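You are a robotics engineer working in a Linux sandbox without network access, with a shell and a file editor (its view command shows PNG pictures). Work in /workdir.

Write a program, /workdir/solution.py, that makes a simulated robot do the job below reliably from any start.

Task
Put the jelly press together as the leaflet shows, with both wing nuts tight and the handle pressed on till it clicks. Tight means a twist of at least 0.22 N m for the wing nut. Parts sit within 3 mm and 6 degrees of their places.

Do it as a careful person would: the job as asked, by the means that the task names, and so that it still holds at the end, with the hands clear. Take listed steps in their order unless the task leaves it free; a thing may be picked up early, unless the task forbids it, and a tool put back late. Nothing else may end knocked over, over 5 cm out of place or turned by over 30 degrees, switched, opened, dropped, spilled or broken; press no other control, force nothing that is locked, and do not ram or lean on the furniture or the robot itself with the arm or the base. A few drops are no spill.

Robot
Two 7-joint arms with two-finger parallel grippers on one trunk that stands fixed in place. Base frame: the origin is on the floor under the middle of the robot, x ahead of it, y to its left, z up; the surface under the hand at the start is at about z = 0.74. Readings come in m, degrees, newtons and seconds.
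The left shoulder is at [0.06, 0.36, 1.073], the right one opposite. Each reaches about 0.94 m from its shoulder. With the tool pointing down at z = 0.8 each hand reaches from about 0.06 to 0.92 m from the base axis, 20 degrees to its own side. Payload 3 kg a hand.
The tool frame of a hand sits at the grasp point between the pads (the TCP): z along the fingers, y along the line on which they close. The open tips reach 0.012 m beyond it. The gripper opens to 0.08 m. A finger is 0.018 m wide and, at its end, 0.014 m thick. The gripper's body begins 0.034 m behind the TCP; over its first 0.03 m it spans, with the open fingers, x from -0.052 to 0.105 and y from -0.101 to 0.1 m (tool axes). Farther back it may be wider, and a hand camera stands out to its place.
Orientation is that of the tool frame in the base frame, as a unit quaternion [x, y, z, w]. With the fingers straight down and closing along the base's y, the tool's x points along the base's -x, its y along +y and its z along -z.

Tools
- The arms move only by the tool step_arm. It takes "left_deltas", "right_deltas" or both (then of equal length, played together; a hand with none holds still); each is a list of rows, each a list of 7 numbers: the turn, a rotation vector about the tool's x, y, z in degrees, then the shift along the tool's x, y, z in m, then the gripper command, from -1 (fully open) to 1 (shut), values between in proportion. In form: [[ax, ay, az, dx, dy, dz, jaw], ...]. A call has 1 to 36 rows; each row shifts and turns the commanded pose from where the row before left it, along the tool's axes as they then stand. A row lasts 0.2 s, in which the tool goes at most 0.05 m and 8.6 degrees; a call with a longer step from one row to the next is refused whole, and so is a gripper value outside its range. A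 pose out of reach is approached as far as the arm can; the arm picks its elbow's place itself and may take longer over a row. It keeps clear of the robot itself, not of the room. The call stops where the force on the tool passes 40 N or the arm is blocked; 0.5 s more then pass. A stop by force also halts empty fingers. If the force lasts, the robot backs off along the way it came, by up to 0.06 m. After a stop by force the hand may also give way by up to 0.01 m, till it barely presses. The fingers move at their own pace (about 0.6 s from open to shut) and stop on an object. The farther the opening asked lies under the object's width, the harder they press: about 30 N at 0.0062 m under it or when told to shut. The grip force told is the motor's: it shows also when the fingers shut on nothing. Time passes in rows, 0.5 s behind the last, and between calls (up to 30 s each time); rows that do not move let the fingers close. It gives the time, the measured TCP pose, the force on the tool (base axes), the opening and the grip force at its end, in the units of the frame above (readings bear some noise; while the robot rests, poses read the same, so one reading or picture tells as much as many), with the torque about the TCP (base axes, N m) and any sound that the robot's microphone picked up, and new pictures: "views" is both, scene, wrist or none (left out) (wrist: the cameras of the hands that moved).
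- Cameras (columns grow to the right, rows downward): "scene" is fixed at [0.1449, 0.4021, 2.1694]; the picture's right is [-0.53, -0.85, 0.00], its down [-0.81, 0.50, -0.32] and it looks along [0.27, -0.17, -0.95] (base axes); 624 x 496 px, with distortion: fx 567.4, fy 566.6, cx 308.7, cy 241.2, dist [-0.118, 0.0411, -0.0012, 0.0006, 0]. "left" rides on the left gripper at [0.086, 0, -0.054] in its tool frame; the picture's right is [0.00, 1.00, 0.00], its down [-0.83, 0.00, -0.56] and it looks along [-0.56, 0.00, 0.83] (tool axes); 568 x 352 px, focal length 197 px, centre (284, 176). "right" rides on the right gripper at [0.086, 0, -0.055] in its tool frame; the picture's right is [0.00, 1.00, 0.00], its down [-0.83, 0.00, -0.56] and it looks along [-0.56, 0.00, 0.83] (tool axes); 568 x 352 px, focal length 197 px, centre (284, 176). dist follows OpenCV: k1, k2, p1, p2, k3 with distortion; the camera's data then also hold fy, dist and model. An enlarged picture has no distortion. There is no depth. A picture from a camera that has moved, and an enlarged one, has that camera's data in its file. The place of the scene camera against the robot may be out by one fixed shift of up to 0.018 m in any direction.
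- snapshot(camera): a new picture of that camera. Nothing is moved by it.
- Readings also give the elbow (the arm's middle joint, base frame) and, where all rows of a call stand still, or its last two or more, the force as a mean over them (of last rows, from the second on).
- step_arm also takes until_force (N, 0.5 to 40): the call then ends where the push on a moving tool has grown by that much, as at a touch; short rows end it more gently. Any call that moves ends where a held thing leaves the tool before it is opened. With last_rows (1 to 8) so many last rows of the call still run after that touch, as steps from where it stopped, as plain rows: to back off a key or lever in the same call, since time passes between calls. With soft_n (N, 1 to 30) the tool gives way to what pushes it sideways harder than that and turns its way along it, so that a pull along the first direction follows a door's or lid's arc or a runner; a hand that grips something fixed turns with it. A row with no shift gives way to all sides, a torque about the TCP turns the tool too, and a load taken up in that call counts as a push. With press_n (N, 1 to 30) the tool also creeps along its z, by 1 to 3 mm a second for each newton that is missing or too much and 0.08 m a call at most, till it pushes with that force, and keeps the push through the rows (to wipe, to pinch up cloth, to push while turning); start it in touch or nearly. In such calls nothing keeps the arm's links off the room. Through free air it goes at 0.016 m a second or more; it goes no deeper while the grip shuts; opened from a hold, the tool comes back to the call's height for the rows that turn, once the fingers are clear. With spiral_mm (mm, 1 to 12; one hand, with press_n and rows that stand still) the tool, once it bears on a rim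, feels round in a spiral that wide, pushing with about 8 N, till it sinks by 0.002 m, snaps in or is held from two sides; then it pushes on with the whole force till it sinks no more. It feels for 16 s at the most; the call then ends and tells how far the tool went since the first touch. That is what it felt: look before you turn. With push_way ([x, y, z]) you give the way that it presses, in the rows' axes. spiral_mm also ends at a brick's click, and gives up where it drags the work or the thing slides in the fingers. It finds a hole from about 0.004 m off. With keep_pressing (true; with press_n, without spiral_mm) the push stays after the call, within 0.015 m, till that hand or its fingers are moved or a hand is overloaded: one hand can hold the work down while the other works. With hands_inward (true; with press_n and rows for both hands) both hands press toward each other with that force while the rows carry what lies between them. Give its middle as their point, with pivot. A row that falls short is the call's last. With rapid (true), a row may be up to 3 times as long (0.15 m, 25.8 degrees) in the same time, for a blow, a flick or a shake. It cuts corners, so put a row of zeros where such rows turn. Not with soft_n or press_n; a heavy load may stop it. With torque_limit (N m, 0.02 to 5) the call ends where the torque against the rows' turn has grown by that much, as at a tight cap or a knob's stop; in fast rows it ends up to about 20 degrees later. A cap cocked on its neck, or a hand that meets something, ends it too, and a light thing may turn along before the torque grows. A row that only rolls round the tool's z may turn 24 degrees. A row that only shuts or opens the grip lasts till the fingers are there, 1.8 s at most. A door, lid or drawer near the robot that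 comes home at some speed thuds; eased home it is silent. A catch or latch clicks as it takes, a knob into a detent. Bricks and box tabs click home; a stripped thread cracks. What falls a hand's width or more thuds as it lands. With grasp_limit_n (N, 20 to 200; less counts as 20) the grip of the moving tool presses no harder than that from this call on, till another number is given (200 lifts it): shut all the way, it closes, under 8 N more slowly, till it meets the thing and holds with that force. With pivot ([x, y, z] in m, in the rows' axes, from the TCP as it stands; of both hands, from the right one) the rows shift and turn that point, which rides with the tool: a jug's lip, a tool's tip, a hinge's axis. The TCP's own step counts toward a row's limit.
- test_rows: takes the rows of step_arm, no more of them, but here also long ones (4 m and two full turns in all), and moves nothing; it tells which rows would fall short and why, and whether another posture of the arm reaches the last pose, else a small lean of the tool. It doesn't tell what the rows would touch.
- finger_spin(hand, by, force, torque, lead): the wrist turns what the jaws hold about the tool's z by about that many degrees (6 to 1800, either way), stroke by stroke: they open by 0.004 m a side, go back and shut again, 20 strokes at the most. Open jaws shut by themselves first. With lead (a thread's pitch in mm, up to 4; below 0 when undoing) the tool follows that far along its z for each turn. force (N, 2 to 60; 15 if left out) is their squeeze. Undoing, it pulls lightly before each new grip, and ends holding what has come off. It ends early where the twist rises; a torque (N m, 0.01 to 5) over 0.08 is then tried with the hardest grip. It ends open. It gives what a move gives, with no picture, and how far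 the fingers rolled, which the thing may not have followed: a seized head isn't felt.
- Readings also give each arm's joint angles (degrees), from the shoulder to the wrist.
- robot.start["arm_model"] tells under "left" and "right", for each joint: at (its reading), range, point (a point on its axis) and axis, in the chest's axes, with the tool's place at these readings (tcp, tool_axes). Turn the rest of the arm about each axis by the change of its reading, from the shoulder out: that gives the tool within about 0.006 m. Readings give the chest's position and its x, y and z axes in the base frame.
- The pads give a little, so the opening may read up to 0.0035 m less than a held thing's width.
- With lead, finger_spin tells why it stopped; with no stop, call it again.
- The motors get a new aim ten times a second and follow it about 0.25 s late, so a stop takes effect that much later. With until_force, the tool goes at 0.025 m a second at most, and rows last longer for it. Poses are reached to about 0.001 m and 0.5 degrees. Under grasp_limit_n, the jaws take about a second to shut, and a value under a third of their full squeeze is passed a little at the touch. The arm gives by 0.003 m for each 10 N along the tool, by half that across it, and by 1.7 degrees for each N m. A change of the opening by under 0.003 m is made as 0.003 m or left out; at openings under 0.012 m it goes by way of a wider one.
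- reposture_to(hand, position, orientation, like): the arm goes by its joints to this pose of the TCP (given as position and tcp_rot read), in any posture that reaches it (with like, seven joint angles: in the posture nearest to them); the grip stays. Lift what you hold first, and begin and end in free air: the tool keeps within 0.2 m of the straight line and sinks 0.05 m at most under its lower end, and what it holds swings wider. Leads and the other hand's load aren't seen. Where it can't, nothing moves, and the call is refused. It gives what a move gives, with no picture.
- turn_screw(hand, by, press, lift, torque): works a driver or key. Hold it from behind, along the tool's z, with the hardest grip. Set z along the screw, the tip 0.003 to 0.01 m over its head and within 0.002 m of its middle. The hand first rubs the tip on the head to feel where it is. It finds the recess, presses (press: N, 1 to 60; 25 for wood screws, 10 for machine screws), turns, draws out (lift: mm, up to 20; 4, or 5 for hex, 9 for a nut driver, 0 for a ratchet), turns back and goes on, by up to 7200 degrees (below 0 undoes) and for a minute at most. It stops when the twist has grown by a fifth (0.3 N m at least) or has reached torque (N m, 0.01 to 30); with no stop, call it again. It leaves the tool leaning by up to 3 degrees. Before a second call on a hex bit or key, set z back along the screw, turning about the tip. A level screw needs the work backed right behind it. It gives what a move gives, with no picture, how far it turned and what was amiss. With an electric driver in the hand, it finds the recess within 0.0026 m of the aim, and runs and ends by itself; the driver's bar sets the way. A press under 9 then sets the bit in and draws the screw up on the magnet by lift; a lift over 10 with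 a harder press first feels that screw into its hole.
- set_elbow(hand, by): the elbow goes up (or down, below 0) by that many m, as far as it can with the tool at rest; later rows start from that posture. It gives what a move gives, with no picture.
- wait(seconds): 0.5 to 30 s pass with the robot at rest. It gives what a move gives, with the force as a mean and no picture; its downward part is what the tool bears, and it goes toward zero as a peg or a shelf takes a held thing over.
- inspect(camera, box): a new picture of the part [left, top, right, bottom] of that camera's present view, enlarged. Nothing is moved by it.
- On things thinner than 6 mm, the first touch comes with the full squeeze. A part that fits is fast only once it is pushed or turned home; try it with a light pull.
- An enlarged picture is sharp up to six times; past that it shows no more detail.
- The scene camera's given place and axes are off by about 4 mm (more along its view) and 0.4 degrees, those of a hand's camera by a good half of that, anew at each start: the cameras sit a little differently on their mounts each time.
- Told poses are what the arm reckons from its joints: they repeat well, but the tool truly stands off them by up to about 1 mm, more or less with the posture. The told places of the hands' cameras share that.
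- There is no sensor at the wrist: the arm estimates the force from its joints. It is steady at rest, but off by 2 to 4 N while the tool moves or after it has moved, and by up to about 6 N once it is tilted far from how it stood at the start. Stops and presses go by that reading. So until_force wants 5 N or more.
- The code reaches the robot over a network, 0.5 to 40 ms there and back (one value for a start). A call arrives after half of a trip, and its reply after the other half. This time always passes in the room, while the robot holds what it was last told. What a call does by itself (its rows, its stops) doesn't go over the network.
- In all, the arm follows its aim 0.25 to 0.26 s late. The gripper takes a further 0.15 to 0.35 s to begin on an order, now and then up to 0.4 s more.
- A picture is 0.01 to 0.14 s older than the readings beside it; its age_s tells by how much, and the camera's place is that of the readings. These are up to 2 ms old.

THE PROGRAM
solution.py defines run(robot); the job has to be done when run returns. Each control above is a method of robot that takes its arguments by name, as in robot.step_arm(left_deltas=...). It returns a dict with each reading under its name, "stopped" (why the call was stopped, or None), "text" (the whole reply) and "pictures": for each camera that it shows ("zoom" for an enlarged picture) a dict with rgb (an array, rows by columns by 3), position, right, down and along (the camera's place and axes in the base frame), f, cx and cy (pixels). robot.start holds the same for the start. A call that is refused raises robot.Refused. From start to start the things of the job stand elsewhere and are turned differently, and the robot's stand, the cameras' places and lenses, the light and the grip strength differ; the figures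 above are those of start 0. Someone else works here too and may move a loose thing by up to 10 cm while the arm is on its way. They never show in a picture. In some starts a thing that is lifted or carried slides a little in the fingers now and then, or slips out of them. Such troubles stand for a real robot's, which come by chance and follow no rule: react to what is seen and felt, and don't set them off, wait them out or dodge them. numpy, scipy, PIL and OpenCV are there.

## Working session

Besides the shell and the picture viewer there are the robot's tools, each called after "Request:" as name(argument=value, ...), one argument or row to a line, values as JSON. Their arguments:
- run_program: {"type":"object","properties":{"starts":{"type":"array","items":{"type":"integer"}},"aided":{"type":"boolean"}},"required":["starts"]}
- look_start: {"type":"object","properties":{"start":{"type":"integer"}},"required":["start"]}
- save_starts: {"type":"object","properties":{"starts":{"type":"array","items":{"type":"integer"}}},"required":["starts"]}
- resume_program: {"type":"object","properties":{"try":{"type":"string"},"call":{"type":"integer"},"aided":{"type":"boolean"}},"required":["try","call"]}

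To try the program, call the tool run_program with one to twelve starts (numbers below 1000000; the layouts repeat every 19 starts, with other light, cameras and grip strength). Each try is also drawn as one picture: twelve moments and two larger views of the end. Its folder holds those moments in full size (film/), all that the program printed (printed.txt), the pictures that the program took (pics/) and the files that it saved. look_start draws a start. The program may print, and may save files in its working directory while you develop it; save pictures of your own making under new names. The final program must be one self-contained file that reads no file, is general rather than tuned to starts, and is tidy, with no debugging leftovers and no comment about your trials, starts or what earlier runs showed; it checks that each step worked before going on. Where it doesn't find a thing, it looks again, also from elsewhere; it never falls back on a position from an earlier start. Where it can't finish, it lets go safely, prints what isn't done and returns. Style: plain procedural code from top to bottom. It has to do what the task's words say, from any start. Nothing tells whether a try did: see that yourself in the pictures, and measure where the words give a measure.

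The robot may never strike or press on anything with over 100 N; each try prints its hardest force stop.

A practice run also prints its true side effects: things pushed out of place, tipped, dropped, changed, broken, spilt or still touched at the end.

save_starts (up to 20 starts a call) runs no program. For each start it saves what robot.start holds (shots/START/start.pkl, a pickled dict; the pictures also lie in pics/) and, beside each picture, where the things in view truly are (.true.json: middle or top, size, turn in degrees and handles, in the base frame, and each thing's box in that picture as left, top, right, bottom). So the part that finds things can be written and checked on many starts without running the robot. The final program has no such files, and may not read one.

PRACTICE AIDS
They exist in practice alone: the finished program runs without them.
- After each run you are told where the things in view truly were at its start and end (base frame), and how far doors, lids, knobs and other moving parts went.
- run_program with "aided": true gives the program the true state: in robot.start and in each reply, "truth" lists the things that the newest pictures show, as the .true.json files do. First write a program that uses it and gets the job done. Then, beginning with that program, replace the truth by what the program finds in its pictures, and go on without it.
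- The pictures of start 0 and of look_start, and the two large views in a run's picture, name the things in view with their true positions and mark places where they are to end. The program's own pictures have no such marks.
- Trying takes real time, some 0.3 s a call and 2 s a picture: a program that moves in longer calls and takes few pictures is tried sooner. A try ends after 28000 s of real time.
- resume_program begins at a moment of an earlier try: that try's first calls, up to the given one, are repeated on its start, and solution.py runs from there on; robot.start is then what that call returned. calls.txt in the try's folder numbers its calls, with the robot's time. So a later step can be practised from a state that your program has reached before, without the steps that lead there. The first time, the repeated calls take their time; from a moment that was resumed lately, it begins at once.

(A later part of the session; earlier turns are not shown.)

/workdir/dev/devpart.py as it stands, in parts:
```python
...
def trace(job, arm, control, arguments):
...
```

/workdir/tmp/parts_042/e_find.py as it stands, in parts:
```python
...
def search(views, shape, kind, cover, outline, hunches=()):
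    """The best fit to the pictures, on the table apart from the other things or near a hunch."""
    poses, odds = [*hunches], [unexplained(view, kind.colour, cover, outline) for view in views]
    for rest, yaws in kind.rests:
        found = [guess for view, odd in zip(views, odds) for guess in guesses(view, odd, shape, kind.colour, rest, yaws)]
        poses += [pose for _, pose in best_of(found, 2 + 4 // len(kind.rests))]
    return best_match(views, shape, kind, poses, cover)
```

Request:
run_program(
  starts=[212,213,214,215,216,217,218,231,233,234,236,237],
  aided=true,
)

```text
start 212: the program ran to its end; ended at 1367 s after 668 calls; force stops 0; side effects: none; picture: runs/042_start212/film.png
truly, at the start (base frame, m): press base middle [0.614, 0.0, 0.852], turned -92.0 degrees; juice cup middle [0.51, 0.267, 0.763], turned -128.0 degrees; juice pan middle [0.671, 0.235, 0.752], turned -90.0 degrees; oak stave middle [0.426, -0.218, 0.794], turned -1.0 degrees; oak stave middle [0.425, -0.28, 0.794], turned -1.0 degrees; oak stave middle [0.424, -0.342, 0.794], turned -1.0 degrees; oak stave middle [0.423, -0.404, 0.794], turned -1.0 degrees; oak stave middle [0.486, -0.219, 0.794], turned -1.0 degrees; oak stave middle [0.485, -0.281, 0.794], turned -1.0 degrees; oak stave middle [0.484, -0.343, 0.794], turned -1.0 degrees; oak stave middle [0.483, -0.405, 0.794], turned -1.0 degrees; basket hoop middle [0.64, -0.205, 0.748], turned -93.0 degrees; press ram middle [0.657, 0.432, 0.788], turned 97.0 degrees; cross beam middle [0.633, -0.488, 0.781], turned 9.0 degrees; wing nut middle [0.605, 0.504, 0.749], turned -1.0 degrees; wing nut middle [0.795, -0.061, 0.749], turned -95.0 degrees
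truly, at the end (base frame, m): press base middle [0.614, 0.001, 0.852], turned -93.0 degrees; juice cup middle [0.533, 0.005, 0.774], turned -161.0 degrees; juice pan middle [0.636, 0.0, 0.816], turned -93.0 degrees; oak stave middle [0.618, 0.034, 0.856], turned 132.0 degrees; oak stave middle [0.681, -0.035, 0.856], turned 132.0 degrees; oak stave middle [0.695, -0.003, 0.857], turned -3.0 degrees; oak stave middle [0.602, 0.001, 0.856], turned 177.0 degrees; oak stave middle [0.615, -0.033, 0.856], turned 43.0 degrees; oak stave middle [0.684, 0.031, 0.856], turned -138.0 degrees; oak stave middle [0.652, 0.046, 0.856], turned -92.0 degrees; oak stave middle [0.647, -0.048, 0.856], turned 87.0 degrees; basket hoop middle [0.65, -0.001, 0.892], turned -48.0 degrees; press ram middle [0.649, -0.001, 0.868], turned 61.0 degrees; cross beam middle [0.651, -0.001, 0.961], turned 87.0 degrees; wing nut middle [0.654, 0.094, 0.965], turned 6.0 degrees; wing nut middle [0.646, -0.096, 0.965], turned -25.0 degrees
The press is put together.

start 213: the program ran to its end; ended at 1319 s after 691 calls; force stops 0; side effects: none; picture: runs/042_start213/film.png
truly, at the start (base frame, m): press base middle [0.565, 0.08, 0.852], turned -88.0 degrees; juice cup middle [0.522, 0.301, 0.763], turned -55.0 degrees; juice pan middle [0.7, 0.348, 0.752], turned 156.0 degrees; oak stave middle [0.439, -0.137, 0.794], turned 6.0 degrees; oak stave middle [0.445, -0.198, 0.794], turned 6.0 degrees; oak stave middle [0.451, -0.26, 0.794], turned 6.0 degrees; oak stave middle [0.457, -0.322, 0.794], turned 6.0 degrees; oak stave middle [0.499, -0.131, 0.794], turned 6.0 degrees; oak stave middle [0.505, -0.193, 0.794], turned 6.0 degrees; oak stave middle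 [0.511, -0.254, 0.794], turned 6.0 degrees; oak stave middle [0.516, -0.316, 0.794], turned 6.0 degrees; basket hoop middle [0.634, -0.131, 0.748], turned -95.0 degrees; press ram middle [0.508, 0.579, 0.788], turned -77.0 degrees; cross beam middle [0.858, -0.291, 0.757], turned 117.0 degrees; wing nut middle [0.507, 0.494, 0.749], turned -146.0 degrees; wing nut middle [0.628, -0.43, 0.749], turned 125.0 degrees
truly, at the end (base frame, m): press base middle [0.565, 0.079, 0.852], turned -87.0 degrees; juice cup middle [0.484, 0.075, 0.774], turned 169.0 degrees; juice pan middle [0.588, 0.081, 0.816], turned -87.0 degrees; oak stave middle [0.566, 0.113, 0.856], turned 138.0 degrees; oak stave middle [0.636, 0.05, 0.856], turned 138.0 degrees; oak stave middle [0.599, 0.128, 0.856], turned 93.0 degrees; oak stave middle [0.554, 0.079, 0.856], turned 3.0 degrees; oak stave middle [0.57, 0.047, 0.856], turned 48.0 degrees; oak stave middle [0.633, 0.116, 0.856], turned 48.0 degrees; oak stave middle [0.648, 0.084, 0.856], turned 4.0 degrees; oak stave middle [0.604, 0.035, 0.856], turned 92.0 degrees; basket hoop middle [0.601, 0.081, 0.892], turned -177.0 degrees; press ram middle [0.6, 0.082, 0.868], turned -129.0 degrees; cross beam middle [0.602, 0.08, 0.961], turned 93.0 degrees; wing nut middle [0.606, -0.014, 0.965], turned -144.0 degrees; wing nut middle [0.597, 0.176, 0.965], turned -105.0 degrees
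Looking again: the hoop isn't between the fingers.
Looking again: the right arm has no free way.
Looking again: the right arm has no free way.
Looking again: the right arm has no free way.
The press is put together.

start 214: the program ran to its end; ended at 1432 s after 719 calls; force stops 0; side effects: none; picture: runs/042_start214/film.png
truly, at the start (base frame, m): press base middle [0.562, 0.144, 0.852], turned -84.0 degrees; juice cup middle [0.761, 0.242, 0.763], turned 160.0 degrees; juice pan middle [0.685, 0.434, 0.752], turned -88.0 degrees; oak stave middle [0.469, -0.051, 0.794], turned 0.0 degrees; oak stave middle [0.47, -0.113, 0.794], turned 0.0 degrees; oak stave middle [0.47, -0.175, 0.794], turned 0.0 degrees; oak stave middle [0.47, -0.237, 0.794], turned 0.0 degrees; oak stave middle [0.529, -0.051, 0.794], turned 0.0 degrees; oak stave middle [0.53, -0.113, 0.794], turned 0.0 degrees; oak stave middle [0.53, -0.175, 0.794], turned 0.0 degrees; oak stave middle [0.53, -0.237, 0.794], turned 0.0 degrees; basket hoop middle [0.64, -0.108, 0.748], turned 173.0 degrees; press ram middle [0.432, 0.354, 0.788], turned -91.0 degrees; cross beam middle [0.518, -0.35, 0.781], turned -177.0 degrees; wing nut middle [0.836, 0.558, 0.749], turned 24.0 degrees; wing nut middle [0.772, -0.024, 0.749], turned 143.0 degrees
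truly, at the end (base frame, m): press base middle [0.562, 0.144, 0.852], turned -84.0 degrees; juice cup middle [0.481, 0.135, 0.774], turned 156.0 degrees; juice pan middle [0.585, 0.146, 0.816], turned -83.0 degrees; oak stave middle [0.561, 0.177, 0.856], turned 142.0 degrees; oak stave middle [0.635, 0.119, 0.856], turned 142.0 degrees; oak stave middle [0.593, 0.195, 0.856], turned -83.0 degrees; oak stave middle [0.569, 0.111, 0.856], turned 51.0 degrees; oak stave middle [0.645, 0.154, 0.856], turned 7.0 degrees; oak stave middle [0.627, 0.185, 0.856], turned 52.0 degrees; oak stave middle [0.551, 0.142, 0.856], turned 7.0 degrees; oak stave middle [0.604, 0.101, 0.856], turned 97.0 degrees; basket hoop middle [0.598, 0.148, 0.892], turned 142.0 degrees; press ram middle [0.599, 0.146, 0.868], turned -149.0 degrees; cross beam middle [0.598, 0.149, 0.961], turned 96.0 degrees; wing nut middle [0.609, 0.054, 0.965], turned -88.0 degrees; wing nut middle [0.588, 0.243, 0.965], turned -64.0 degrees
Looking again: the stave slipped out of the fingers.
Looking again: the left hand didn't get through.
Looking again: the nut slipped out of the fingers.
The press is put together.

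start 215: the program ran to its end; ended at 1356 s after 717 calls; force stops 0; side effects: none; picture: runs/042_start215/film.png
truly, at the start (base frame, m): press base middle [0.571, 0.089, 0.852], turned -95.0 degrees; juice cup middle [0.409, 0.3, 0.763], turned 64.0 degrees; juice pan middle [0.58, 0.343, 0.752], turned -107.0 degrees; oak stave middle [0.385, -0.12, 0.794], turned 1.0 degrees; oak stave middle [0.386, -0.182, 0.794], turned 1.0 degrees; oak stave middle [0.386, -0.244, 0.794], turned 1.0 degrees; oak stave middle [0.387, -0.306, 0.794], turned 1.0 degrees; oak stave middle [0.445, -0.119, 0.794], turned 1.0 degrees; oak stave middle [0.446, -0.181, 0.794], turned 1.0 degrees; oak stave middle [0.446, -0.243, 0.794], turned 1.0 degrees; oak stave middle [0.447, -0.305, 0.794], turned 1.0 degrees; basket hoop middle [0.562, -0.12, 0.748], turned -81.0 degrees; press ram middle [0.555, 0.526, 0.788], turned -163.0 degrees; cross beam middle [0.845, -0.169, 0.786], turned -3.0 degrees; wing nut middle [0.726, 0.413, 0.749], turned 10.0 degrees; wing nut middle [0.6, -0.274, 0.749], turned -51.0 degrees
truly, at the end (base frame, m): press base middle [0.571, 0.089, 0.852], turned -95.0 degrees; juice cup middle [0.49, 0.096, 0.774], turned 31.0 degrees; juice pan middle [0.593, 0.087, 0.816], turned -95.0 degrees; oak stave middle [0.576, 0.122, 0.856], turned 130.0 degrees; oak stave middle [0.637, 0.05, 0.856], turned 130.0 degrees; oak stave middle [0.61, 0.132, 0.856], turned -95.0 degrees; oak stave middle [0.56, 0.089, 0.856], turned -5.0 degrees; oak stave middle [0.571, 0.055, 0.856], turned 40.0 degrees; oak stave middle [0.643, 0.116, 0.856], turned 40.0 degrees; oak stave middle [0.653, 0.082, 0.856], turned -5.0 degrees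; oak stave middle [0.603, 0.039, 0.856], turned 85.0 degrees; basket hoop middle [0.606, 0.086, 0.892], turned -140.0 degrees; press ram middle [0.606, 0.086, 0.868], turned 134.0 degrees; cross beam middle [0.608, 0.086, 0.961], turned 85.0 degrees; wing nut middle [0.616, 0.18, 0.965], turned -68.0 degrees; wing nut middle [0.599, -0.009, 0.965], turned 70.0 degrees
Looking again: the left arm was stopped on its way.
Looking again: the nut slipped out of the fingers.
Looking again: the nut doesn't come along.
The press is put together.

start 216: the program ran to its end; ended at 1305 s after 705 calls; force stops 0; side effects: none; picture: runs/042_start216/film.png
truly, at the start (base frame, m): press base middle [0.53, 0.136, 0.852], turned 86.0 degrees; juice cup middle [0.455, 0.327, 0.763], turned 155.0 degrees; juice pan middle [0.662, 0.428, 0.752], turned -67.0 degrees; oak stave middle [0.443, -0.057, 0.794], turned 0.0 degrees; oak stave middle [0.443, -0.119, 0.794], turned 0.0 degrees; oak stave middle [0.443, -0.181, 0.794], turned 0.0 degrees; oak stave middle [0.443, -0.243, 0.794], turned 0.0 degrees; oak stave middle [0.503, -0.057, 0.794], turned 0.0 degrees; oak stave middle [0.503, -0.119, 0.794], turned 0.0 degrees; oak stave middle [0.503, -0.181, 0.794], turned 0.0 degrees; oak stave middle [0.503, -0.243, 0.794], turned 0.0 degrees; basket hoop middle [0.62, -0.074, 0.748], turned -79.0 degrees; press ram middle [0.697, 0.601, 0.788], turned 90.0 degrees; cross beam middle [0.655, -0.186, 0.781], turned -1.0 degrees; wing nut middle [0.422, 0.466, 0.749], turned -113.0 degrees; wing nut middle [0.687, -0.342, 0.749], turned 178.0 degrees
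truly, at the end (base frame, m): press base middle [0.53, 0.136, 0.852], turned 86.0 degrees; juice cup middle [0.611, 0.131, 0.774], turned 77.0 degrees; juice pan middle [0.507, 0.138, 0.816], turned 86.0 degrees; oak stave middle [0.525, 0.103, 0.856], turned 131.0 degrees; oak stave middle [0.463, 0.174, 0.856], turned 131.0 degrees; oak stave middle [0.497, 0.186, 0.856], turned -94.0 degrees; oak stave middle [0.541, 0.136, 0.856], turned -3.0 degrees; oak stave middle [0.529, 0.17, 0.856], turned 41.0 degrees; oak stave middle [0.458, 0.108, 0.856], turned 41.0 degrees; oak stave middle [0.447, 0.142, 0.856], turned -4.0 degrees; oak stave middle [0.491, 0.092, 0.856], turned 87.0 degrees; basket hoop middle [0.494, 0.139, 0.892], turned -139.0 degrees; press ram middle [0.495, 0.139, 0.868], turned 37.0 degrees; cross beam middle [0.494, 0.138, 0.961], turned -94.0 degrees; wing nut middle [0.5, 0.233, 0.965], turned -66.0 degrees; wing nut middle [0.487, 0.044, 0.965], turned -111.0 degrees
Looking again: the nut isn't between the fingers.
The press is put together.

start 217: the program ran to its end; ended at 1333 s after 697 calls; force stops 0; side effects: none; picture: runs/042_start217/film.png
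truly, at the start (base frame, m): press base middle [0.566, 0.077, 0.852], turned 104.0 degrees; juice cup middle [0.731, 0.298, 0.763], turned 170.0 degrees; juice pan middle [0.567, 0.337, 0.752], turned 176.0 degrees; oak stave middle [0.456, -0.193, 0.794], turned -1.0 degrees; oak stave middle [0.455, -0.255, 0.794], turned -1.0 degrees; oak stave middle [0.454, -0.317, 0.794], turned -1.0 degrees; oak stave middle [0.453, -0.379, 0.794], turned -1.0 degrees; oak stave middle [0.516, -0.194, 0.794], turned -1.0 degrees; oak stave middle [0.515, -0.256, 0.794], turned -1.0 degrees; oak stave middle [0.514, -0.318, 0.794], turned -1.0 degrees; oak stave middle [0.513, -0.38, 0.794], turned -1.0 degrees; basket hoop middle [0.676, -0.142, 0.748], turned -94.0 degrees; press ram middle [0.49, 0.515, 0.788], turned -15.0 degrees; cross beam middle [0.804, -0.434, 0.757], turned -161.0 degrees; wing nut middle [0.614, 0.54, 0.749], turned 7.0 degrees; wing nut middle [0.794, -0.074, 0.749], turned -69.0 degrees
truly, at the end (base frame, m): press base middle [0.566, 0.077, 0.852], turned 104.0 degrees; juice cup middle [0.645, 0.096, 0.774], turned 154.0 degrees; juice pan middle [0.544, 0.072, 0.816], turned 104.0 degrees; oak stave middle [0.571, 0.045, 0.856], turned -31.0 degrees; oak stave middle [0.491, 0.093, 0.856], turned -31.0 degrees; oak stave middle [0.485, 0.058, 0.856], turned 13.0 degrees; oak stave middle [0.575, 0.08, 0.857], turned -166.0 degrees; oak stave middle [0.555, 0.109, 0.856], turned 59.0 degrees; oak stave middle [0.506, 0.029, 0.856], turned 59.0 degrees; oak stave middle [0.542, 0.023, 0.856], turned 103.0 degrees; oak stave middle [0.519, 0.114, 0.856], turned -76.0 degrees; basket hoop middle [0.531, 0.068, 0.892], turned 14.0 degrees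; press ram middle [0.531, 0.069, 0.868], turned -84.0 degrees; cross beam middle [0.53, 0.069, 0.961], turned 104.0 degrees; wing nut middle [0.553, -0.024, 0.965], turned -98.0 degrees; wing nut middle [0.508, 0.161, 0.965], turned 90.0 degrees
Looking again: the ram doesn't sit right.
The press is put together.

start 218: the program ran to its end; ended at 1232 s after 661 calls; force stops 0; side effects: none; picture: runs/042_start218/film.png
truly, at the start (base frame, m): press base middle [0.593, 0.109, 0.852], turned -90.0 degrees; juice cup middle [0.544, 0.458, 0.763], turned -93.0 degrees; juice pan middle [0.641, 0.322, 0.752], turned -89.0 degrees; oak stave middle [0.471, -0.135, 0.794], turned -10.0 degrees; oak stave middle [0.461, -0.196, 0.794], turned -10.0 degrees; oak stave middle [0.45, -0.257, 0.794], turned -10.0 degrees; oak stave middle [0.44, -0.318, 0.794], turned -10.0 degrees; oak stave middle [0.53, -0.145, 0.794], turned -10.0 degrees; oak stave middle [0.52, -0.206, 0.794], turned -10.0 degrees; oak stave middle [0.509, -0.267, 0.794], turned -10.0 degrees; oak stave middle [0.499, -0.328, 0.794], turned -10.0 degrees; basket hoop middle [0.65, -0.122, 0.748], turned 165.0 degrees; press ram middle [0.48, 0.347, 0.788], turned 121.0 degrees; cross beam middle [0.738, -0.43, 0.786], turned -130.0 degrees; wing nut middle [0.627, 0.459, 0.749], turned 164.0 degrees; wing nut middle [0.67, -0.238, 0.749], turned -114.0 degrees
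truly, at the end (base frame, m): press base middle [0.594, 0.11, 0.852], turned -90.0 degrees; juice cup middle [0.513, 0.11, 0.774], turned -142.0 degrees; juice pan middle [0.616, 0.109, 0.816], turned -91.0 degrees; oak stave middle [0.63, 0.156, 0.856], turned -90.0 degrees; oak stave middle [0.663, 0.142, 0.856], turned 44.0 degrees; oak stave middle [0.597, 0.143, 0.856], turned 134.0 degrees; oak stave middle [0.582, 0.109, 0.856], turned -1.0 degrees; oak stave middle [0.662, 0.075, 0.856], turned -46.0 degrees; oak stave middle [0.629, 0.062, 0.856], turned 89.0 degrees; oak stave middle [0.676, 0.109, 0.856], turned -1.0 degrees; oak stave middle [0.596, 0.076, 0.856], turned 44.0 degrees; basket hoop middle [0.629, 0.11, 0.892], turned 134.0 degrees; press ram middle [0.63, 0.108, 0.868], turned 64.0 degrees; cross beam middle [0.63, 0.109, 0.961], turned -91.0 degrees; wing nut middle [0.631, 0.204, 0.965], turned -65.0 degrees; wing nut middle [0.629, 0.014, 0.965], turned 71.0 degrees
The press is put together.

start 231: the program ran to its end; ended at 1374 s after 664 calls; force stops 0; side effects: none; picture: runs/042_start231/film.png
truly, at the start (base frame, m): press base middle [0.614, 0.0, 0.852], turned -92.0 degrees; juice cup middle [0.51, 0.267, 0.763], turned -128.0 degrees; juice pan middle [0.671, 0.234, 0.752], turned -90.0 degrees; oak stave middle [0.426, -0.218, 0.794], turned -1.0 degrees; oak stave middle [0.425, -0.28, 0.794], turned -1.0 degrees; oak stave middle [0.424, -0.342, 0.794], turned -1.0 degrees; oak stave middle [0.423, -0.404, 0.794], turned -1.0 degrees; oak stave middle [0.486, -0.219, 0.794], turned -1.0 degrees; oak stave middle [0.485, -0.281, 0.794], turned -1.0 degrees; oak stave middle [0.484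, -0.343, 0.794], turned -1.0 degrees; oak stave middle [0.483, -0.405, 0.794], turned -1.0 degrees; basket hoop middle [0.64, -0.206, 0.748], turned -93.0 degrees; press ram middle [0.657, 0.432, 0.788], turned 97.0 degrees; cross beam middle [0.633, -0.488, 0.781], turned 9.0 degrees; wing nut middle [0.606, 0.504, 0.749], turned -1.0 degrees; wing nut middle [0.795, -0.061, 0.749], turned -95.0 degrees
truly, at the end (base frame, m): press base middle [0.614, 0.001, 0.852], turned -93.0 degrees; juice cup middle [0.533, 0.005, 0.774], turned -149.0 degrees; juice pan middle [0.637, 0.0, 0.816], turned -93.0 degrees; oak stave middle [0.619, 0.034, 0.856], turned 132.0 degrees; oak stave middle [0.682, -0.036, 0.856], turned -48.0 degrees; oak stave middle [0.697, -0.003, 0.856], turned -3.0 degrees; oak stave middle [0.603, 0.002, 0.856], turned 177.0 degrees; oak stave middle [0.615, -0.033, 0.856], turned 42.0 degrees; oak stave middle [0.685, 0.03, 0.856], turned -138.0 degrees; oak stave middle [0.653, 0.046, 0.856], turned -93.0 degrees; oak stave middle [0.648, -0.048, 0.856], turned 87.0 degrees; basket hoop middle [0.651, -0.001, 0.892], turned -48.0 degrees; press ram middle [0.65, -0.001, 0.868], turned 49.0 degrees; cross beam middle [0.651, 0.0, 0.961], turned 87.0 degrees; wing nut middle [0.655, 0.094, 0.965], turned 89.0 degrees; wing nut middle [0.645, -0.095, 0.965], turned -98.0 degrees
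The press is put together.

start 233: the program ran to its end; ended at 1266 s after 664 calls; force stops 0; side effects: none; picture: runs/042_start233/film.png
truly, at the start (base frame, m): press base middle [0.562, 0.144, 0.852], turned -84.0 degrees; juice cup middle [0.761, 0.242, 0.763], turned 160.0 degrees; juice pan middle [0.685, 0.434, 0.752], turned -88.0 degrees; oak stave middle [0.469, -0.051, 0.794], turned 0.0 degrees; oak stave middle [0.47, -0.113, 0.794], turned 0.0 degrees; oak stave middle [0.47, -0.175, 0.794], turned 0.0 degrees; oak stave middle [0.47, -0.237, 0.794], turned 0.0 degrees; oak stave middle [0.529, -0.051, 0.794], turned 0.0 degrees; oak stave middle [0.53, -0.113, 0.794], turned 0.0 degrees; oak stave middle [0.53, -0.175, 0.794], turned 0.0 degrees; oak stave middle [0.53, -0.237, 0.794], turned 0.0 degrees; basket hoop middle [0.64, -0.108, 0.748], turned 173.0 degrees; press ram middle [0.432, 0.354, 0.788], turned -91.0 degrees; cross beam middle [0.518, -0.35, 0.781], turned -177.0 degrees; wing nut middle [0.836, 0.558, 0.749], turned 24.0 degrees; wing nut middle [0.772, -0.024, 0.749], turned 143.0 degrees
truly, at the end (base frame, m): press base middle [0.563, 0.144, 0.852], turned -83.0 degrees; juice cup middle [0.482, 0.134, 0.774], turned 146.0 degrees; juice pan middle [0.585, 0.147, 0.816], turned -83.0 degrees; oak stave middle [0.562, 0.178, 0.856], turned 142.0 degrees; oak stave middle [0.636, 0.119, 0.856], turned -38.0 degrees; oak stave middle [0.593, 0.195, 0.856], turned -83.0 degrees; oak stave middle [0.553, 0.143, 0.857], turned 7.0 degrees; oak stave middle [0.57, 0.111, 0.856], turned 52.0 degrees; oak stave middle [0.628, 0.185, 0.856], turned 52.0 degrees; oak stave middle [0.646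, 0.154, 0.856], turned 7.0 degrees; oak stave middle [0.605, 0.102, 0.856], turned 97.0 degrees; basket hoop middle [0.599, 0.148, 0.892], turned 142.0 degrees; press ram middle [0.6, 0.148, 0.868], turned -144.0 degrees; cross beam middle [0.599, 0.149, 0.961], turned -83.0 degrees; wing nut middle [0.61, 0.054, 0.965], turned 173.0 degrees; wing nut middle [0.588, 0.242, 0.965], turned -84.0 degrees
The press is put together.

start 234: the program ran to its end; ended at 1302 s after 714 calls; force stops 0; side effects: none; picture: runs/042_start234/film.png
truly, at the start (base frame, m): press base middle [0.571, 0.089, 0.852], turned -95.0 degrees; juice cup middle [0.409, 0.3, 0.763], turned 64.0 degrees; juice pan middle [0.58, 0.343, 0.752], turned -107.0 degrees; oak stave middle [0.385, -0.12, 0.794], turned 1.0 degrees; oak stave middle [0.386, -0.182, 0.794], turned 1.0 degrees; oak stave middle [0.386, -0.244, 0.794], turned 1.0 degrees; oak stave middle [0.387, -0.306, 0.794], turned 1.0 degrees; oak stave middle [0.445, -0.119, 0.794], turned 1.0 degrees; oak stave middle [0.446, -0.181, 0.794], turned 1.0 degrees; oak stave middle [0.446, -0.243, 0.794], turned 1.0 degrees; oak stave middle [0.447, -0.305, 0.794], turned 1.0 degrees; basket hoop middle [0.562, -0.12, 0.748], turned -81.0 degrees; press ram middle [0.555, 0.526, 0.788], turned -163.0 degrees; cross beam middle [0.845, -0.169, 0.786], turned -3.0 degrees; wing nut middle [0.726, 0.413, 0.749], turned 10.0 degrees; wing nut middle [0.599, -0.274, 0.749], turned -51.0 degrees
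truly, at the end (base frame, m): press base middle [0.571, 0.089, 0.852], turned -95.0 degrees; juice cup middle [0.49, 0.096, 0.774], turned 29.0 degrees; juice pan middle [0.594, 0.087, 0.816], turned -95.0 degrees; oak stave middle [0.638, 0.05, 0.856], turned 130.0 degrees; oak stave middle [0.644, 0.116, 0.856], turned 40.0 degrees; oak stave middle [0.577, 0.122, 0.856], turned 130.0 degrees; oak stave middle [0.655, 0.082, 0.856], turned -5.0 degrees; oak stave middle [0.612, 0.132, 0.856], turned -95.0 degrees; oak stave middle [0.604, 0.039, 0.856], turned 84.0 degrees; oak stave middle [0.572, 0.056, 0.856], turned 40.0 degrees; oak stave middle [0.561, 0.09, 0.856], turned -5.0 degrees; basket hoop middle [0.607, 0.086, 0.892], turned -140.0 degrees; press ram middle [0.607, 0.085, 0.868], turned 133.0 degrees; cross beam middle [0.608, 0.086, 0.961], turned 85.0 degrees; wing nut middle [0.616, 0.18, 0.965], turned -88.0 degrees; wing nut middle [0.599, -0.009, 0.965], turned 78.0 degrees
Looking again: the handle slipped out of the fingers.
The press is put together.

start 236: the program ran to its end; ended at 1359 s after 709 calls; force stops 0; side effects: none; picture: runs/042_start236/film.png
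truly, at the start (base frame, m): press base middle [0.566, 0.077, 0.852], turned 104.0 degrees; juice cup middle [0.731, 0.298, 0.763], turned 170.0 degrees; juice pan middle [0.567, 0.337, 0.752], turned 176.0 degrees; oak stave middle [0.456, -0.193, 0.794], turned -1.0 degrees; oak stave middle [0.455, -0.255, 0.794], turned -1.0 degrees; oak stave middle [0.454, -0.317, 0.794], turned -1.0 degrees; oak stave middle [0.453, -0.379, 0.794], turned -1.0 degrees; oak stave middle [0.516, -0.194, 0.794], turned -1.0 degrees; oak stave middle [0.515, -0.256, 0.794], turned -1.0 degrees; oak stave middle [0.514, -0.318, 0.794], turned -1.0 degrees; oak stave middle [0.513, -0.38, 0.794], turned -1.0 degrees; basket hoop middle [0.676, -0.142, 0.748], turned -94.0 degrees; press ram middle [0.49, 0.515, 0.788], turned -15.0 degrees; cross beam middle [0.804, -0.434, 0.757], turned -161.0 degrees; wing nut middle [0.614, 0.54, 0.749], turned 7.0 degrees; wing nut middle [0.794, -0.074, 0.749], turned -69.0 degrees
truly, at the end (base frame, m): press base middle [0.566, 0.077, 0.852], turned 104.0 degrees; juice cup middle [0.645, 0.096, 0.774], turned 156.0 degrees; juice pan middle [0.543, 0.071, 0.816], turned 104.0 degrees; oak stave middle [0.57, 0.043, 0.856], turned -31.0 degrees; oak stave middle [0.49, 0.092, 0.856], turned 149.0 degrees; oak stave middle [0.484, 0.056, 0.856], turned 14.0 degrees; oak stave middle [0.575, 0.079, 0.856], turned -166.0 degrees; oak stave middle [0.554, 0.108, 0.856], turned 58.0 degrees; oak stave middle [0.505, 0.027, 0.856], turned 59.0 degrees; oak stave middle [0.541, 0.022, 0.856], turned 104.0 degrees; oak stave middle [0.519, 0.113, 0.856], turned -76.0 degrees; basket hoop middle [0.53, 0.067, 0.892], turned 14.0 degrees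; press ram middle [0.531, 0.067, 0.868], turned -80.0 degrees; cross beam middle [0.53, 0.069, 0.961], turned -76.0 degrees; wing nut middle [0.508, 0.16, 0.965], turned -77.0 degrees; wing nut middle [0.553, -0.024, 0.965], turned 77.0 degrees
The press is put together.

start 237: the program ran to its end; ended at 1245 s after 659 calls; force stops 0; side effects: none; picture: runs/042_start237/film.png
truly, at the start (base frame, m): press base middle [0.593, 0.11, 0.852], turned -90.0 degrees; juice cup middle [0.544, 0.458, 0.763], turned -93.0 degrees; juice pan middle [0.641, 0.322, 0.752], turned -89.0 degrees; oak stave middle [0.471, -0.135, 0.794], turned -10.0 degrees; oak stave middle [0.461, -0.196, 0.794], turned -10.0 degrees; oak stave middle [0.45, -0.257, 0.794], turned -10.0 degrees; oak stave middle [0.44, -0.318, 0.794], turned -10.0 degrees; oak stave middle [0.53, -0.145, 0.794], turned -10.0 degrees; oak stave middle [0.52, -0.206, 0.794], turned -10.0 degrees; oak stave middle [0.509, -0.267, 0.794], turned -10.0 degrees; oak stave middle [0.499, -0.328, 0.794], turned -10.0 degrees; basket hoop middle [0.65, -0.121, 0.748], turned 165.0 degrees; press ram middle [0.48, 0.347, 0.788], turned 121.0 degrees; cross beam middle [0.738, -0.43, 0.786], turned -130.0 degrees; wing nut middle [0.627, 0.459, 0.749], turned 164.0 degrees; wing nut middle [0.67, -0.238, 0.749], turned -114.0 degrees
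truly, at the end (base frame, m): press base middle [0.594, 0.109, 0.852], turned -90.0 degrees; juice cup middle [0.512, 0.108, 0.774], turned -140.0 degrees; juice pan middle [0.617, 0.11, 0.816], turned -89.0 degrees; oak stave middle [0.596, 0.142, 0.856], turned 137.0 degrees; oak stave middle [0.665, 0.078, 0.856], turned -44.0 degrees; oak stave middle [0.629, 0.157, 0.856], turned 92.0 degrees; oak stave middle [0.583, 0.109, 0.856], turned 1.0 degrees; oak stave middle [0.598, 0.076, 0.856], turned 46.0 degrees; oak stave middle [0.678, 0.111, 0.856], turned 1.0 degrees; oak stave middle [0.632, 0.063, 0.856], turned 91.0 degrees; basket hoop middle [0.63, 0.11, 0.892], turned 137.0 degrees; press ram middle [0.629, 0.109, 0.868], turned 61.0 degrees; cross beam middle [0.63, 0.108, 0.961], turned -90.0 degrees; wing nut middle [0.63, 0.204, 0.965], turned 117.0 degrees; wing nut middle [0.631, 0.014, 0.965], turned 71.0 degrees; press handle middle [0.63, 0.108, 1.004], turned 90.0 degrees
The press is put together.
```

```bash
cd /workdir; ls runs/042_start214 | grep -vE "^(p|c|s)[0-9]{4}"; grep -h "stroke True" runs/042_start*/log.txt | awk '{printf "%s ", $4}'; echo; grep -c "heard: snap" runs/042_start*/log.txt | tr '\n' ' '; echo; grep -B3 -A6 "SETBACK" runs/042_start213/log.txt | grep -v TRUTH | cut -c1-150; echo ==217; grep -B8 -A22 "SETBACK" runs/042_start217/log.txt | grep -v TRUTH | cut -c1-150; echo == 215;  grep -B3 -A8 "SETBACK" runs/042_start215/log.txt | grep -v TRUTH | cut -c1-150
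```

```text
calls.txt
film
film.png
log.txt
pics
printed.txt
solution.py
texts.txt
trace.txt
0.95 0.64 1.32 1.35 0.66 0.98 0.62 1.22 1.24 0.75 0.80 0.87 0.74 1.07 0.56 0.79 1.29 1.26 1.10 0.86 0.70 0.84 0.59 1.22 
runs/042_start212/log.txt:2 runs/042_start213/log.txt:2 runs/042_start214/log.txt:2 runs/042_start215/log.txt:2 runs/042_start216/log.txt:2 runs/042_start217/log.txt:2 runs/042_start218/log.txt:2 runs/042_start231/log.txt:2 runs/042_start233/log.txt:2 runs/042_start234/log.txt:2 runs/042_start236/log.txt:2 runs/042_start237/log.txt:2 
 246 PLAN hoop 0.91 right 3.00 0.00 True [0.6689 -0.1725 0.7616 h-141 t180]
 254 look_at hoop 0.82 0.84 (0.0 0.9 -0.0 0.0 -0.2 1.4)
 257   between 0.15 (-0.1 1.2 2.1 0.4 0.6 -0.4)
 257 SETBACK the hoop isn't between the fingers
 273 search leaflet 1.08 0.89 [0.8698 0.1536 0.7404 h7 t0]
 273 PLAN hoop 1.08 left 3.00 0.00 True [0.5807 -0.1838 0.7621 h176 t180]
 280 look_at hoop 1.03 0.80 (-0.4 1.4 -2.0 -0.2 0.1 -0.3)
 283   between 0.82 (-0.2 0.5 -0.3 -0.1 0.0 0.1)
 284 gripped hoop 3.00 2.60 (-0.2 -0.7 0.2 0.2 -0.0 0.2)
 289   load 0.90 (0.6 -0.8 1.0 1.4 -0.2 0.3)
--
 369 look_at nut 1.32 0.88 (-5.4 0.8 -1.2 -0.7 8.6 0.6)
 372   between 0.84 (-0.5 -0.8 0.0 0.5 0.1 -0.5)
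 373 gripped nut 41.60 41.40 (-0.2 -0.0 -0.1 0.1 -0.1 -0.1)
 374 SETBACK the right arm has no free way
 376 SETBACK the right arm has no free way
 378 SETBACK the right arm has no free way
 386 PLAN nut 11.57 right 41.60 1.39 False [0.3296 -0.6199 1.1502 h135 t180]
 391   load 0.81 (0.2 0.8 1.0 -1.5 2.4 0.5)
 394   above (0.5 -0.2 0.1 -0.2 0.1 -0.0)
 395   down (0.7 -0.1 -0.5 -0.2 0.3 -0.0) (0.1 0.3 0.4)
 397 PLAN nut 1.22 right 41.60 0.00 True [0.6520 -0.1520 0.7580 h-90 t180]
 403 look_at nut 1.27 0.91 (-1.8 -0.8 0.8 0.8 0.2 1.7)
==217
 285   load 0.83 (0.1 0.3 -0.2 0.0 -0.0 -0.0)
 285   place 0.84 (0.1 -0.4 -1.4 0.0 -0.0 0.2)
 286   above (0.1 0.4 0.4 0.1 0.1 0.1)
 287   down (-0.8 0.7 -3.2 0.1 0.0 0.1) (-0.2 -1.1 2.0)
 290   place 0.76 (-0.1 0.0 0.5 -0.0 -0.0 0.1)
 290   place 0.76 (-0.1 0.0 0.5 -0.0 -0.0 0.1)
 290   place 0.76 (-0.0 0.0 0.5 -0.0 -0.0 0.1)
 290   seated 0.70 (0.4 -0.4 3.2 -0.6 -0.0 -0.1)
 290 SETBACK the ram doesn't sit right
 304 search ram 1.04 0.82 [0.5314 0.0679 0.8212 h45 t0]
 305   zoomed 1.09 0.82 [0.5314 0.0677 0.8213 h50 t0]
 314 hunt ram 19.16 0.71 [0.5313 0.0684 0.8207 h46 t0] 310 312 314
 314 PLAN ram 0.87 right 24.00 0.00 True [0.5309 0.0688 0.9117 h-134 t180]
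 320 look_at ram 0.97 0.72 (-0.7 -0.3 0.7 0.1 -0.1 6.8)
 320   leaning 0.76 (0.2 -0.0 0.9 0.4 -0.7 -0.6)
 320   leaning 0.76 (0.1 -0.0 0.9 0.4 -0.7 -0.5)
 320   again 0.97 0.76 (0.1 -0.0 0.9 0.4 -0.7 -0.5)
 323   between 0.71 (0.1 -0.5 -1.1 0.0 0.1 -0.0)
 324 gripped ram 24.00 23.20 (0.2 0.4 -0.2 -0.1 -0.3 -0.0)
 328   load 0.91 (-0.5 0.4 1.1 0.0 -0.3 -0.2)
 328   place 0.92 (0.0 -0.7 0.5 0.0 0.0 0.2)
 331   load 0.91 (-0.2 -0.1 0.3 0.0 0.0 0.1)
 331   place 0.91 (-0.1 -0.2 0.2 -0.0 0.0 -0.1)
 332   above (-0.4 0.4 0.3 -0.3 -0.3 -0.0)
 333   down (-0.5 0.8 -1.5 0.2 -0.0 -0.0) (-0.2 -1.0 2.1)
 336   place 0.82 (-0.0 0.4 0.4 0.0 0.1 0.1)
 336   seated 0.79 (0.4 -0.8 1.8 -1.0 0.0 -0.5)
 336 PLAN beam 22.91 right 16.00 4.00 False [0.8279 -0.4091 0.7602 h-161 t176]
 341 look_at beam 1.81 0.95 (-2.0 1.2 0.9 -2.6 0.3 -0.8)
 344   between 0.79 (-0.1 -1.1 0.4 -0.0 0.3 -0.6)
 345 gripped beam 16.00 16.00 (-0.4 0.5 -0.0 0.2 -0.0 0.1)
== 215
 347 gripped nut 41.60 41.30 (-0.5 -0.0 0.2 0.1 0.1 0.1)
 350   STOP stopped (left hand): the held thing left the tool; the commanded pose is now the measured one
 350   HEARD heard: thud
 350 SETBACK the left arm was stopped on its way
 351 SETBACK the nut slipped out of the fingers
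 365 search nut 1.29 0.93 [0.6949 0.3665 0.7543 h162 t124]
 366   zoomed 1.74 0.98 [0.6947 0.3767 0.7400 h151 t0]
 375 hunt nut 17.95 0.97 [0.6930 0.3756 0.7401 h151 t0] 371 373 375
 375 PLAN nut 0.57 left 41.60 0.00 True [0.6930 0.3756 0.7581 h-119 t180]
 379 look_at nut 1.74 0.92 (-0.4 -0.3 0.1 -0.8 0.0 0.4)
 382   between 0.85 (0.2 -0.7 -0.6 0.5 0.3 -0.5)
 383 gripped nut 41.60 41.30 (-0.1 -0.3 -0.0 0.1 -0.1 0.1)
 387   load 0.93 (-1.0 0.3 0.6 0.6 0.0 -0.4)
--
 488   between 0.89 (0.2 -0.7 -0.5 -0.4 0.5 -0.6)
 489 gripped nut 41.60 41.30 (-0.2 -0.3 0.0 0.1 0.1 0.2)
 490   STOP stopped in row 4 (right hand): the held thing left the tool; the commanded pose is now the measured one
 491 SETBACK the nut doesn't come along
 507 PLAN nut 27.50 right 41.60 1.00 False [0.5972 -0.2804 0.7540 h-144 t178]
 511 look_at nut 1.74 0.89 (-2.1 -1.0 -0.2 -1.4 2.0 -12.2)
 511 PLAN nut 28.62 right 16.00 4.14 False [0.6024 -0.2764 0.7563 h128 t150]
 516 look_at nut 1.77 0.94 (1.7 0.3 1.1 1.2 0.4 -2.0)
 519   between 0.93 (-0.2 -0.2 -0.3 -0.3 -0.0 -0.0)
 520 gripped nut 16.00 17.30 (-0.2 0.3 -0.7 -0.1 -0.4 -0.2)
 524   load 0.97 (0.3 0.3 0.5 -0.1 -0.6 1.0)
 527   above (-0.8 -0.1 -0.4 -0.4 0.1 0.0)
```

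```bash
cd /workdir/dev; cat > t52.py <<'E'
import numpy as np,re,glob
D="""200 541 51 -80 564 54 -80 578 56 578 57 561 151 593 -37
201 572 166 -179 573 143 -179 573 130 574 131 477 128 667 131
202 592 152 -174 594 129 -174 595 115 594 115 690 125 501 106
203 590 85 -92 613 85 -91 626 84 627 83 630 179 624 -11
204 477 81 176 475 59 175 473 45 474 45 379 52 569 37
205 557 -6 5 555 18 5 554 31 553 31 459 22 649 39
206 509 33 -68 530 42 -68 543 46 543 46 508 135 578 -41
207 513 2 -89 537 1 -90 550 1 551 0 549 97 551 -93
208 630 0 176 629 -23 177 628 -37 627 -38 723 -42 533 -30
209 729 160 -89 752 160 -89 766 160 765 159 768 66 764 256
210 652 0 -90 674 0 -90 688 -1 689 0 688 95 688 -95
211 604 183 1 604 205 0 604 219 606 218 699 221 509 218
212 614 1 -93 636 0 -93 650 -1 649 -1 654 94 646 -96
213 565 79 -87 588 81 -87 601 81 600 82 606 -14 597 176
214 562 144 -84 585 146 -83 598 148 599 146 609 54 588 243
215 571 89 -95 593 87 -95 606 86 606 86 616 180 599 -9
216 530 136 86 507 138 86 494 139 495 139 500 233 487 44
217 566 77 104 544 72 104 531 68 531 69 553 -24 508 161
218 594 110 -90 616 109 -91 629 110 630 108 631 204 629 14
231 614 1 -93 637 0 -93 651 -1 650 -1 655 94 645 -95
233 563 144 -83 585 147 -83 599 148 600 148 610 54 588 242
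234 571 89 -95 594 87 -95 607 86 607 85 616 180 599 -9
236 566 77 104 543 71 104 530 67 531 67 508 160 553 -24
237 594 109 -90 617 110 -89 630 110 629 109 630 204 631 14"""
R=[]
for l in D.splitlines():
    v=list(map(float,l.split())); s=int(v[0])
    ay=lambda a:np.array([-np.sin(np.radians(a)),np.cos(np.radians(a))])
    base=((np.array(v[1:3])+36.4*ay(v[3]))+(np.array(v[11:13])+v[13:15]))/3
    pan=(np.array(v[4:6])+13.5*ay(v[6]))*.6+.4*np.array(v[7:9]); ram=np.array(v[9:11])
    r=glob.glob(f'/workdir/runs/04[12]_start{s}')[0]
    L=open(r+'/log.txt').read().splitlines()
    k=[i for i,x in enumerate(L) if 'gripped ram' in x][-1]
    dn=[x for x in L[k:] if ' down ' in x][0]; se=[x for x in L[k:] if 'seated' in x][0]; c=int(dn.split()[0])
    tr=[x for x in open(r+'/trace.txt') if int(x.split()[0])==c][0]
    h=float(re.search(r' h(\S+) t',tr)[1]); tl=re.search(r' t(\d+)\]',tr)[1]
    ex=np.array([np.cos(np.radians(h)),np.sin(np.radians(h))]); ey=np.array([ex[1],-ex[0]])
    d=ram-pan; R.append([d@ex,d@ey,*(ram-base),*(pan-base)])
    print(s,tr.split()[2][0],'t'+tl,'ram-pan tool(%.1f %.1f)'%(d@ex,d@ey),'pan-base %.1f ram-base %.1f'%(np.linalg.norm(pan-base),np.linalg.norm(ram-base)),dn[8:45],se[8:])
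R=np.array(R); print(R.mean(0).round(2),R.std(0).round(2))
E
python t52.py; cd ..; grep -h -A1 "left the tool" runs/03[4-6]*/log.txt runs/04[12]*/log.txt | grep -vE "left the tool|^--" | cut -c6-60 | sort | uniq -c; awk '$1>=372 && $1<=380' runs/042_start213/trace.txt | cut -c1-200
```

```text
200 l t179 ram-pan tool(0.1 0.9) pan-base 1.1 ram-base 1.1 own (0.4 0.6 -1.8 -0.3 -0.2 0.0) (-2. eated 0.84 (0.9 0.2 2.0 -0.7 -0.0 -0.7)
201 l t165 ram-pan tool(-1.4 0.7) pan-base 0.9 ram-base 2.3 own (-1.0 -0.1 -2.7 -0.2 -0.2 -0.1) ( eated 0.80 (0.1 -1.4 2.1 -0.4 -0.3 -0.5)
202 l t179 ram-pan tool(1.0 -0.8) pan-base 0.4 ram-base 1.7 own (-0.0 -0.8 -1.9 -0.0 -0.1 -0.0) ( eated 0.78 (-0.7 0.6 1.7 -0.6 0.1 0.7)
203 l t164 ram-pan tool(-1.6 -0.1) pan-base 0.7 ram-base 0.9 own (-0.7 0.1 -2.5 0.1 0.0 0.2) (1.5  eated 0.74 (-0.1 -1.2 2.3 -0.3 0.1 1.1)
204 l t180 ram-pan tool(-0.6 0.0) pan-base 1.0 ram-base 0.5 own (-0.2 -0.5 -1.5 0.1 -0.1 -0.1) (- eated 0.77 (-0.6 0.1 2.2 -0.6 0.2 0.1)
205 l t180 ram-pan tool(0.5 -0.8) pan-base 0.9 ram-base 1.1 own (1.0 0.0 -2.2 0.1 -0.2 0.2) (-1.1 eated 0.80 (0.1 0.9 2.6 -0.7 0.0 0.5)
206 r t180 ram-pan tool(0.3 -0.6) pan-base 0.3 ram-base 0.9 own (0.6 -0.5 -1.7 -0.2 -0.5 0.0) (-1 eated 0.83 (-0.4 0.3 2.0 -0.6 -0.1 0.2)
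207 l t165 ram-pan tool(-1.2 0.1) pan-base 1.3 ram-base 2.5 own (0.0 -0.1 -2.9 -0.0 -0.2 0.2) (-0 eated 0.72 (-0.6 -0.6 2.8 -0.2 0.1 2.0)
208 l t179 ram-pan tool(0.3 -1.7) pan-base 0.7 ram-base 2.1 own (0.5 -1.6 -1.7 0.0 -0.2 0.3) (-0. eated 0.74 (-1.5 0.4 2.3 -0.8 0.2 1.3)
209 l t180 ram-pan tool(0.0 -1.3) pan-base 0.7 ram-base 2.0 own (0.5 -0.7 -1.1 -0.1 -0.4 0.1) (-0 eated 0.64 (-1.0 0.4 2.1 -0.8 0.2 0.8)
210 l t180 ram-pan tool(-0.6 1.2) pan-base 0.6 ram-base 0.9 own (-0.7 0.9 -1.1 -0.0 -0.2 -0.1) (- eated 0.73 (0.8 -0.1 2.4 -0.7 -0.0 -0.6)
211 l t165 ram-pan tool(-2.1 -0.2) pan-base 0.8 ram-base 2.7 own (-0.8 -0.7 -3.0 -0.0 -0.3 -0.3) ( eated 0.71 (-0.7 -1.9 2.3 -0.6 0.1 1.2)
212 l t180 ram-pan tool(0.5 -0.5) pan-base 0.5 ram-base 1.1 own (0.5 0.6 -1.5 0.0 -0.2 0.0) (-0.4 eated 0.73 (-0.3 0.4 2.1 -0.7 0.2 1.2)
213 l t179 ram-pan tool(1.4 -0.1) pan-base 0.5 ram-base 1.8 own (1.6 0.4 -1.3 0.1 -0.3 0.3) (0.9  eated 0.81 (-0.0 1.5 2.0 -0.6 0.1 1.0)
214 l t165 ram-pan tool(-1.9 -0.5) pan-base 0.5 ram-base 2.3 own (-0.7 0.1 -3.2 0.1 -0.1 0.1) (-0. eated 0.85 (-0.7 -2.0 1.9 -0.6 0.1 0.0)
215 l t180 ram-pan tool(0.3 -0.1) pan-base 1.2 ram-base 1.5 own (-0.6 -0.4 -1.7 -0.1 -0.2 0.2) (0 eated 0.77 (-0.5 0.1 2.0 -0.7 0.1 -0.5)
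216 l t179 ram-pan tool(-1.0 0.7) pan-base 0.5 ram-base 1.5 own (0.0 1.0 -1.7 -0.0 -0.1 -0.2) (-1 eated 0.79 (1.0 0.2 2.4 -0.5 -0.1 -0.6)
217 r t180 ram-pan tool(-0.4 0.4) pan-base 0.4 ram-base 0.7 own (-0.5 0.8 -1.5 0.2 -0.0 -0.0) (-0 eated 0.79 (0.4 -0.8 1.8 -1.0 0.0 -0.5)
218 l t165 ram-pan tool(-1.4 0.0) pan-base 0.8 ram-base 1.3 own (-0.8 1.1 -3.1 -0.0 0.1 0.3) (0.8 eated 0.77 (-0.4 -1.3 2.3 -0.4 0.0 0.3)
231 l t180 ram-pan tool(0.3 -0.6) pan-base 0.6 ram-base 0.4 own (0.1 0.2 -1.8 -0.1 -0.4 0.3) (-0. eated 0.79 (0.3 0.4 2.2 -0.9 0.1 0.3)
233 l t165 ram-pan tool(-1.1 0.9) pan-base 0.5 ram-base 1.0 own (0.1 0.9 -2.5 -0.2 -0.0 0.0) (-0. eated 0.83 (1.1 -0.7 2.2 -0.5 0.1 -0.0)
234 l t179 ram-pan tool(-0.5 -0.8) pan-base 0.3 ram-base 0.7 own (1.2 -0.5 -1.4 -0.1 -0.1 0.2) (-1 eated 0.77 (-1.2 -0.0 2.0 -0.8 0.2 2.0)
236 l t164 ram-pan tool(-1.1 0.5) pan-base 0.9 ram-base 1.2 own (-1.0 0.1 -3.1 -0.1 0.1 0.2) (-1. eated 0.76 (-0.0 -1.6 2.3 -0.6 0.2 2.4)
237 l t164 ram-pan tool(-0.3 -1.7) pan-base 1.2 ram-base 1.5 own (0.8 -0.3 -2.9 -0.3 0.2 0.1) (1.5 eated 0.81 (-1.7 0.2 2.2 -0.5 0.1 -0.5)
[-0.45 -0.19  0.04 -0.45 -0.11 -0.05] [0.91 0.78 1.07 1.01 0.49 0.59]
      6   HEARD heard: thud
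      1   STOP stopped in row 2 (left hand): the torque grew by
      1   STOP stopped in row 2 (right hand): the torque grew b
      1   STOP stopped in row 4 (left hand): the torque grew by
      1   place 0.80 (-0.5 -0.2 0.3 -0.1 -0.1 0.1)
      1   place 0.87 (-0.5 -0.2 0.1 -0.1 -0.0 -0.0)
      1   place 0.90 (-0.2 -0.3 -0.2 -0.0 -0.0 0.1)
      1   place 0.93 (-0.5 0.6 0.3 -0.1 0.0 -0.2)
      1   place 0.94 (-0.7 0.1 -0.0 0.0 -0.0 0.1)
      1   place 0.95 (0.2 -0.7 0.2 -0.0 -0.1 -0.1)
      1   place 0.96 (0.2 0.1 -1.0 0.1 0.0 -0.0)
      1   place 0.98 (0.4 0.8 -1.4 0.1 0.0 -0.0)
      1   stroke False 0.09 -0.84
      1   stroke True 0.70 -1.50
      2 SETBACK the hoop slipped out of the fingers
      2 SETBACK the left hand didn't get through
      3 SETBACK the nut doesn't come along
      1 SETBACK the nut slipped out of the fingers
      1 SETBACK the ram slipped out of the fingers
      2 SETBACK the right hand didn't get through
      7 SETBACK the stave slipped out of the fingers
      1 search leaflet 1.07 0.96 [0.8762 0.2126 0.7402 h1 t0]
 373 t603 right 1  [0.6314 -0.4295 0.7579 h36 t156] w41.4 g20.2 F(-0.2 0.8 1.0) T[-0.04, -0.06, 0.15] q[-6, 43, 3, 102, -20, 56, -205] 
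 374 t604 right 5 {'until_force': 20} [0.6317 -0.4293 0.7779 h36 t156] w41.3 g19.5 F(0.2 0.2 0.2) T[0.09, -0.05, -0.02] q[-6, 40, 3, 103, -19, 58, -205] 
 375 t606 right 5  [0.6311 -0.4292 0.8183 h36 t156] w41.3 g20.1 F(-0.8 0.2 -1.3) T[0.0, -0.12, -0.06] q[-7, 36, 4, 104, -19, 61, -206] 
 376 t607 left 1  [0.3301 0.6203 1.1502 h-135 t180] w80.0 g0.1 F(-0.4 -0.6 -0.9) T[-0.03, 0.0, -0.01] q[-43, -33, -1, 139, 0, 74, 2] 
 377 t609 right 5  [0.6313 -0.4292 0.8576 h36 t156] w41.3 g20.0 F(-0.8 1.5 -1.7) T[-0.08, -0.01, 0.01] q[-7, 32, 5, 105, -18, 65, -207] 
 378 t610 left 1  [0.3301 0.6203 1.1503 h-135 t180] w80.0 g0.0 F(-0.5 -0.7 -1.0) T[0.0, 0.02, -0.01] q[-43, -33, -1, 139, 0, 74, 2] 
 379 t611 right 4  [0.6306 -0.4291 0.8972 h36 t156] w41.3 g19.8 F(-0.4 1.7 -1.2) T[-0.08, -0.08, 0.1] q[-8, 28, 5, 104, -18, 69, -208] 
 380 t612 left 1  [0.3301 0.6203 1.1503 h-135 t180] w80.0 g0.2 F(-0.9 -0.7 -0.4) T[-0.04, -0.02, -0.03] q[-43, -33, -1, 139, 0, 74, 2] 
```

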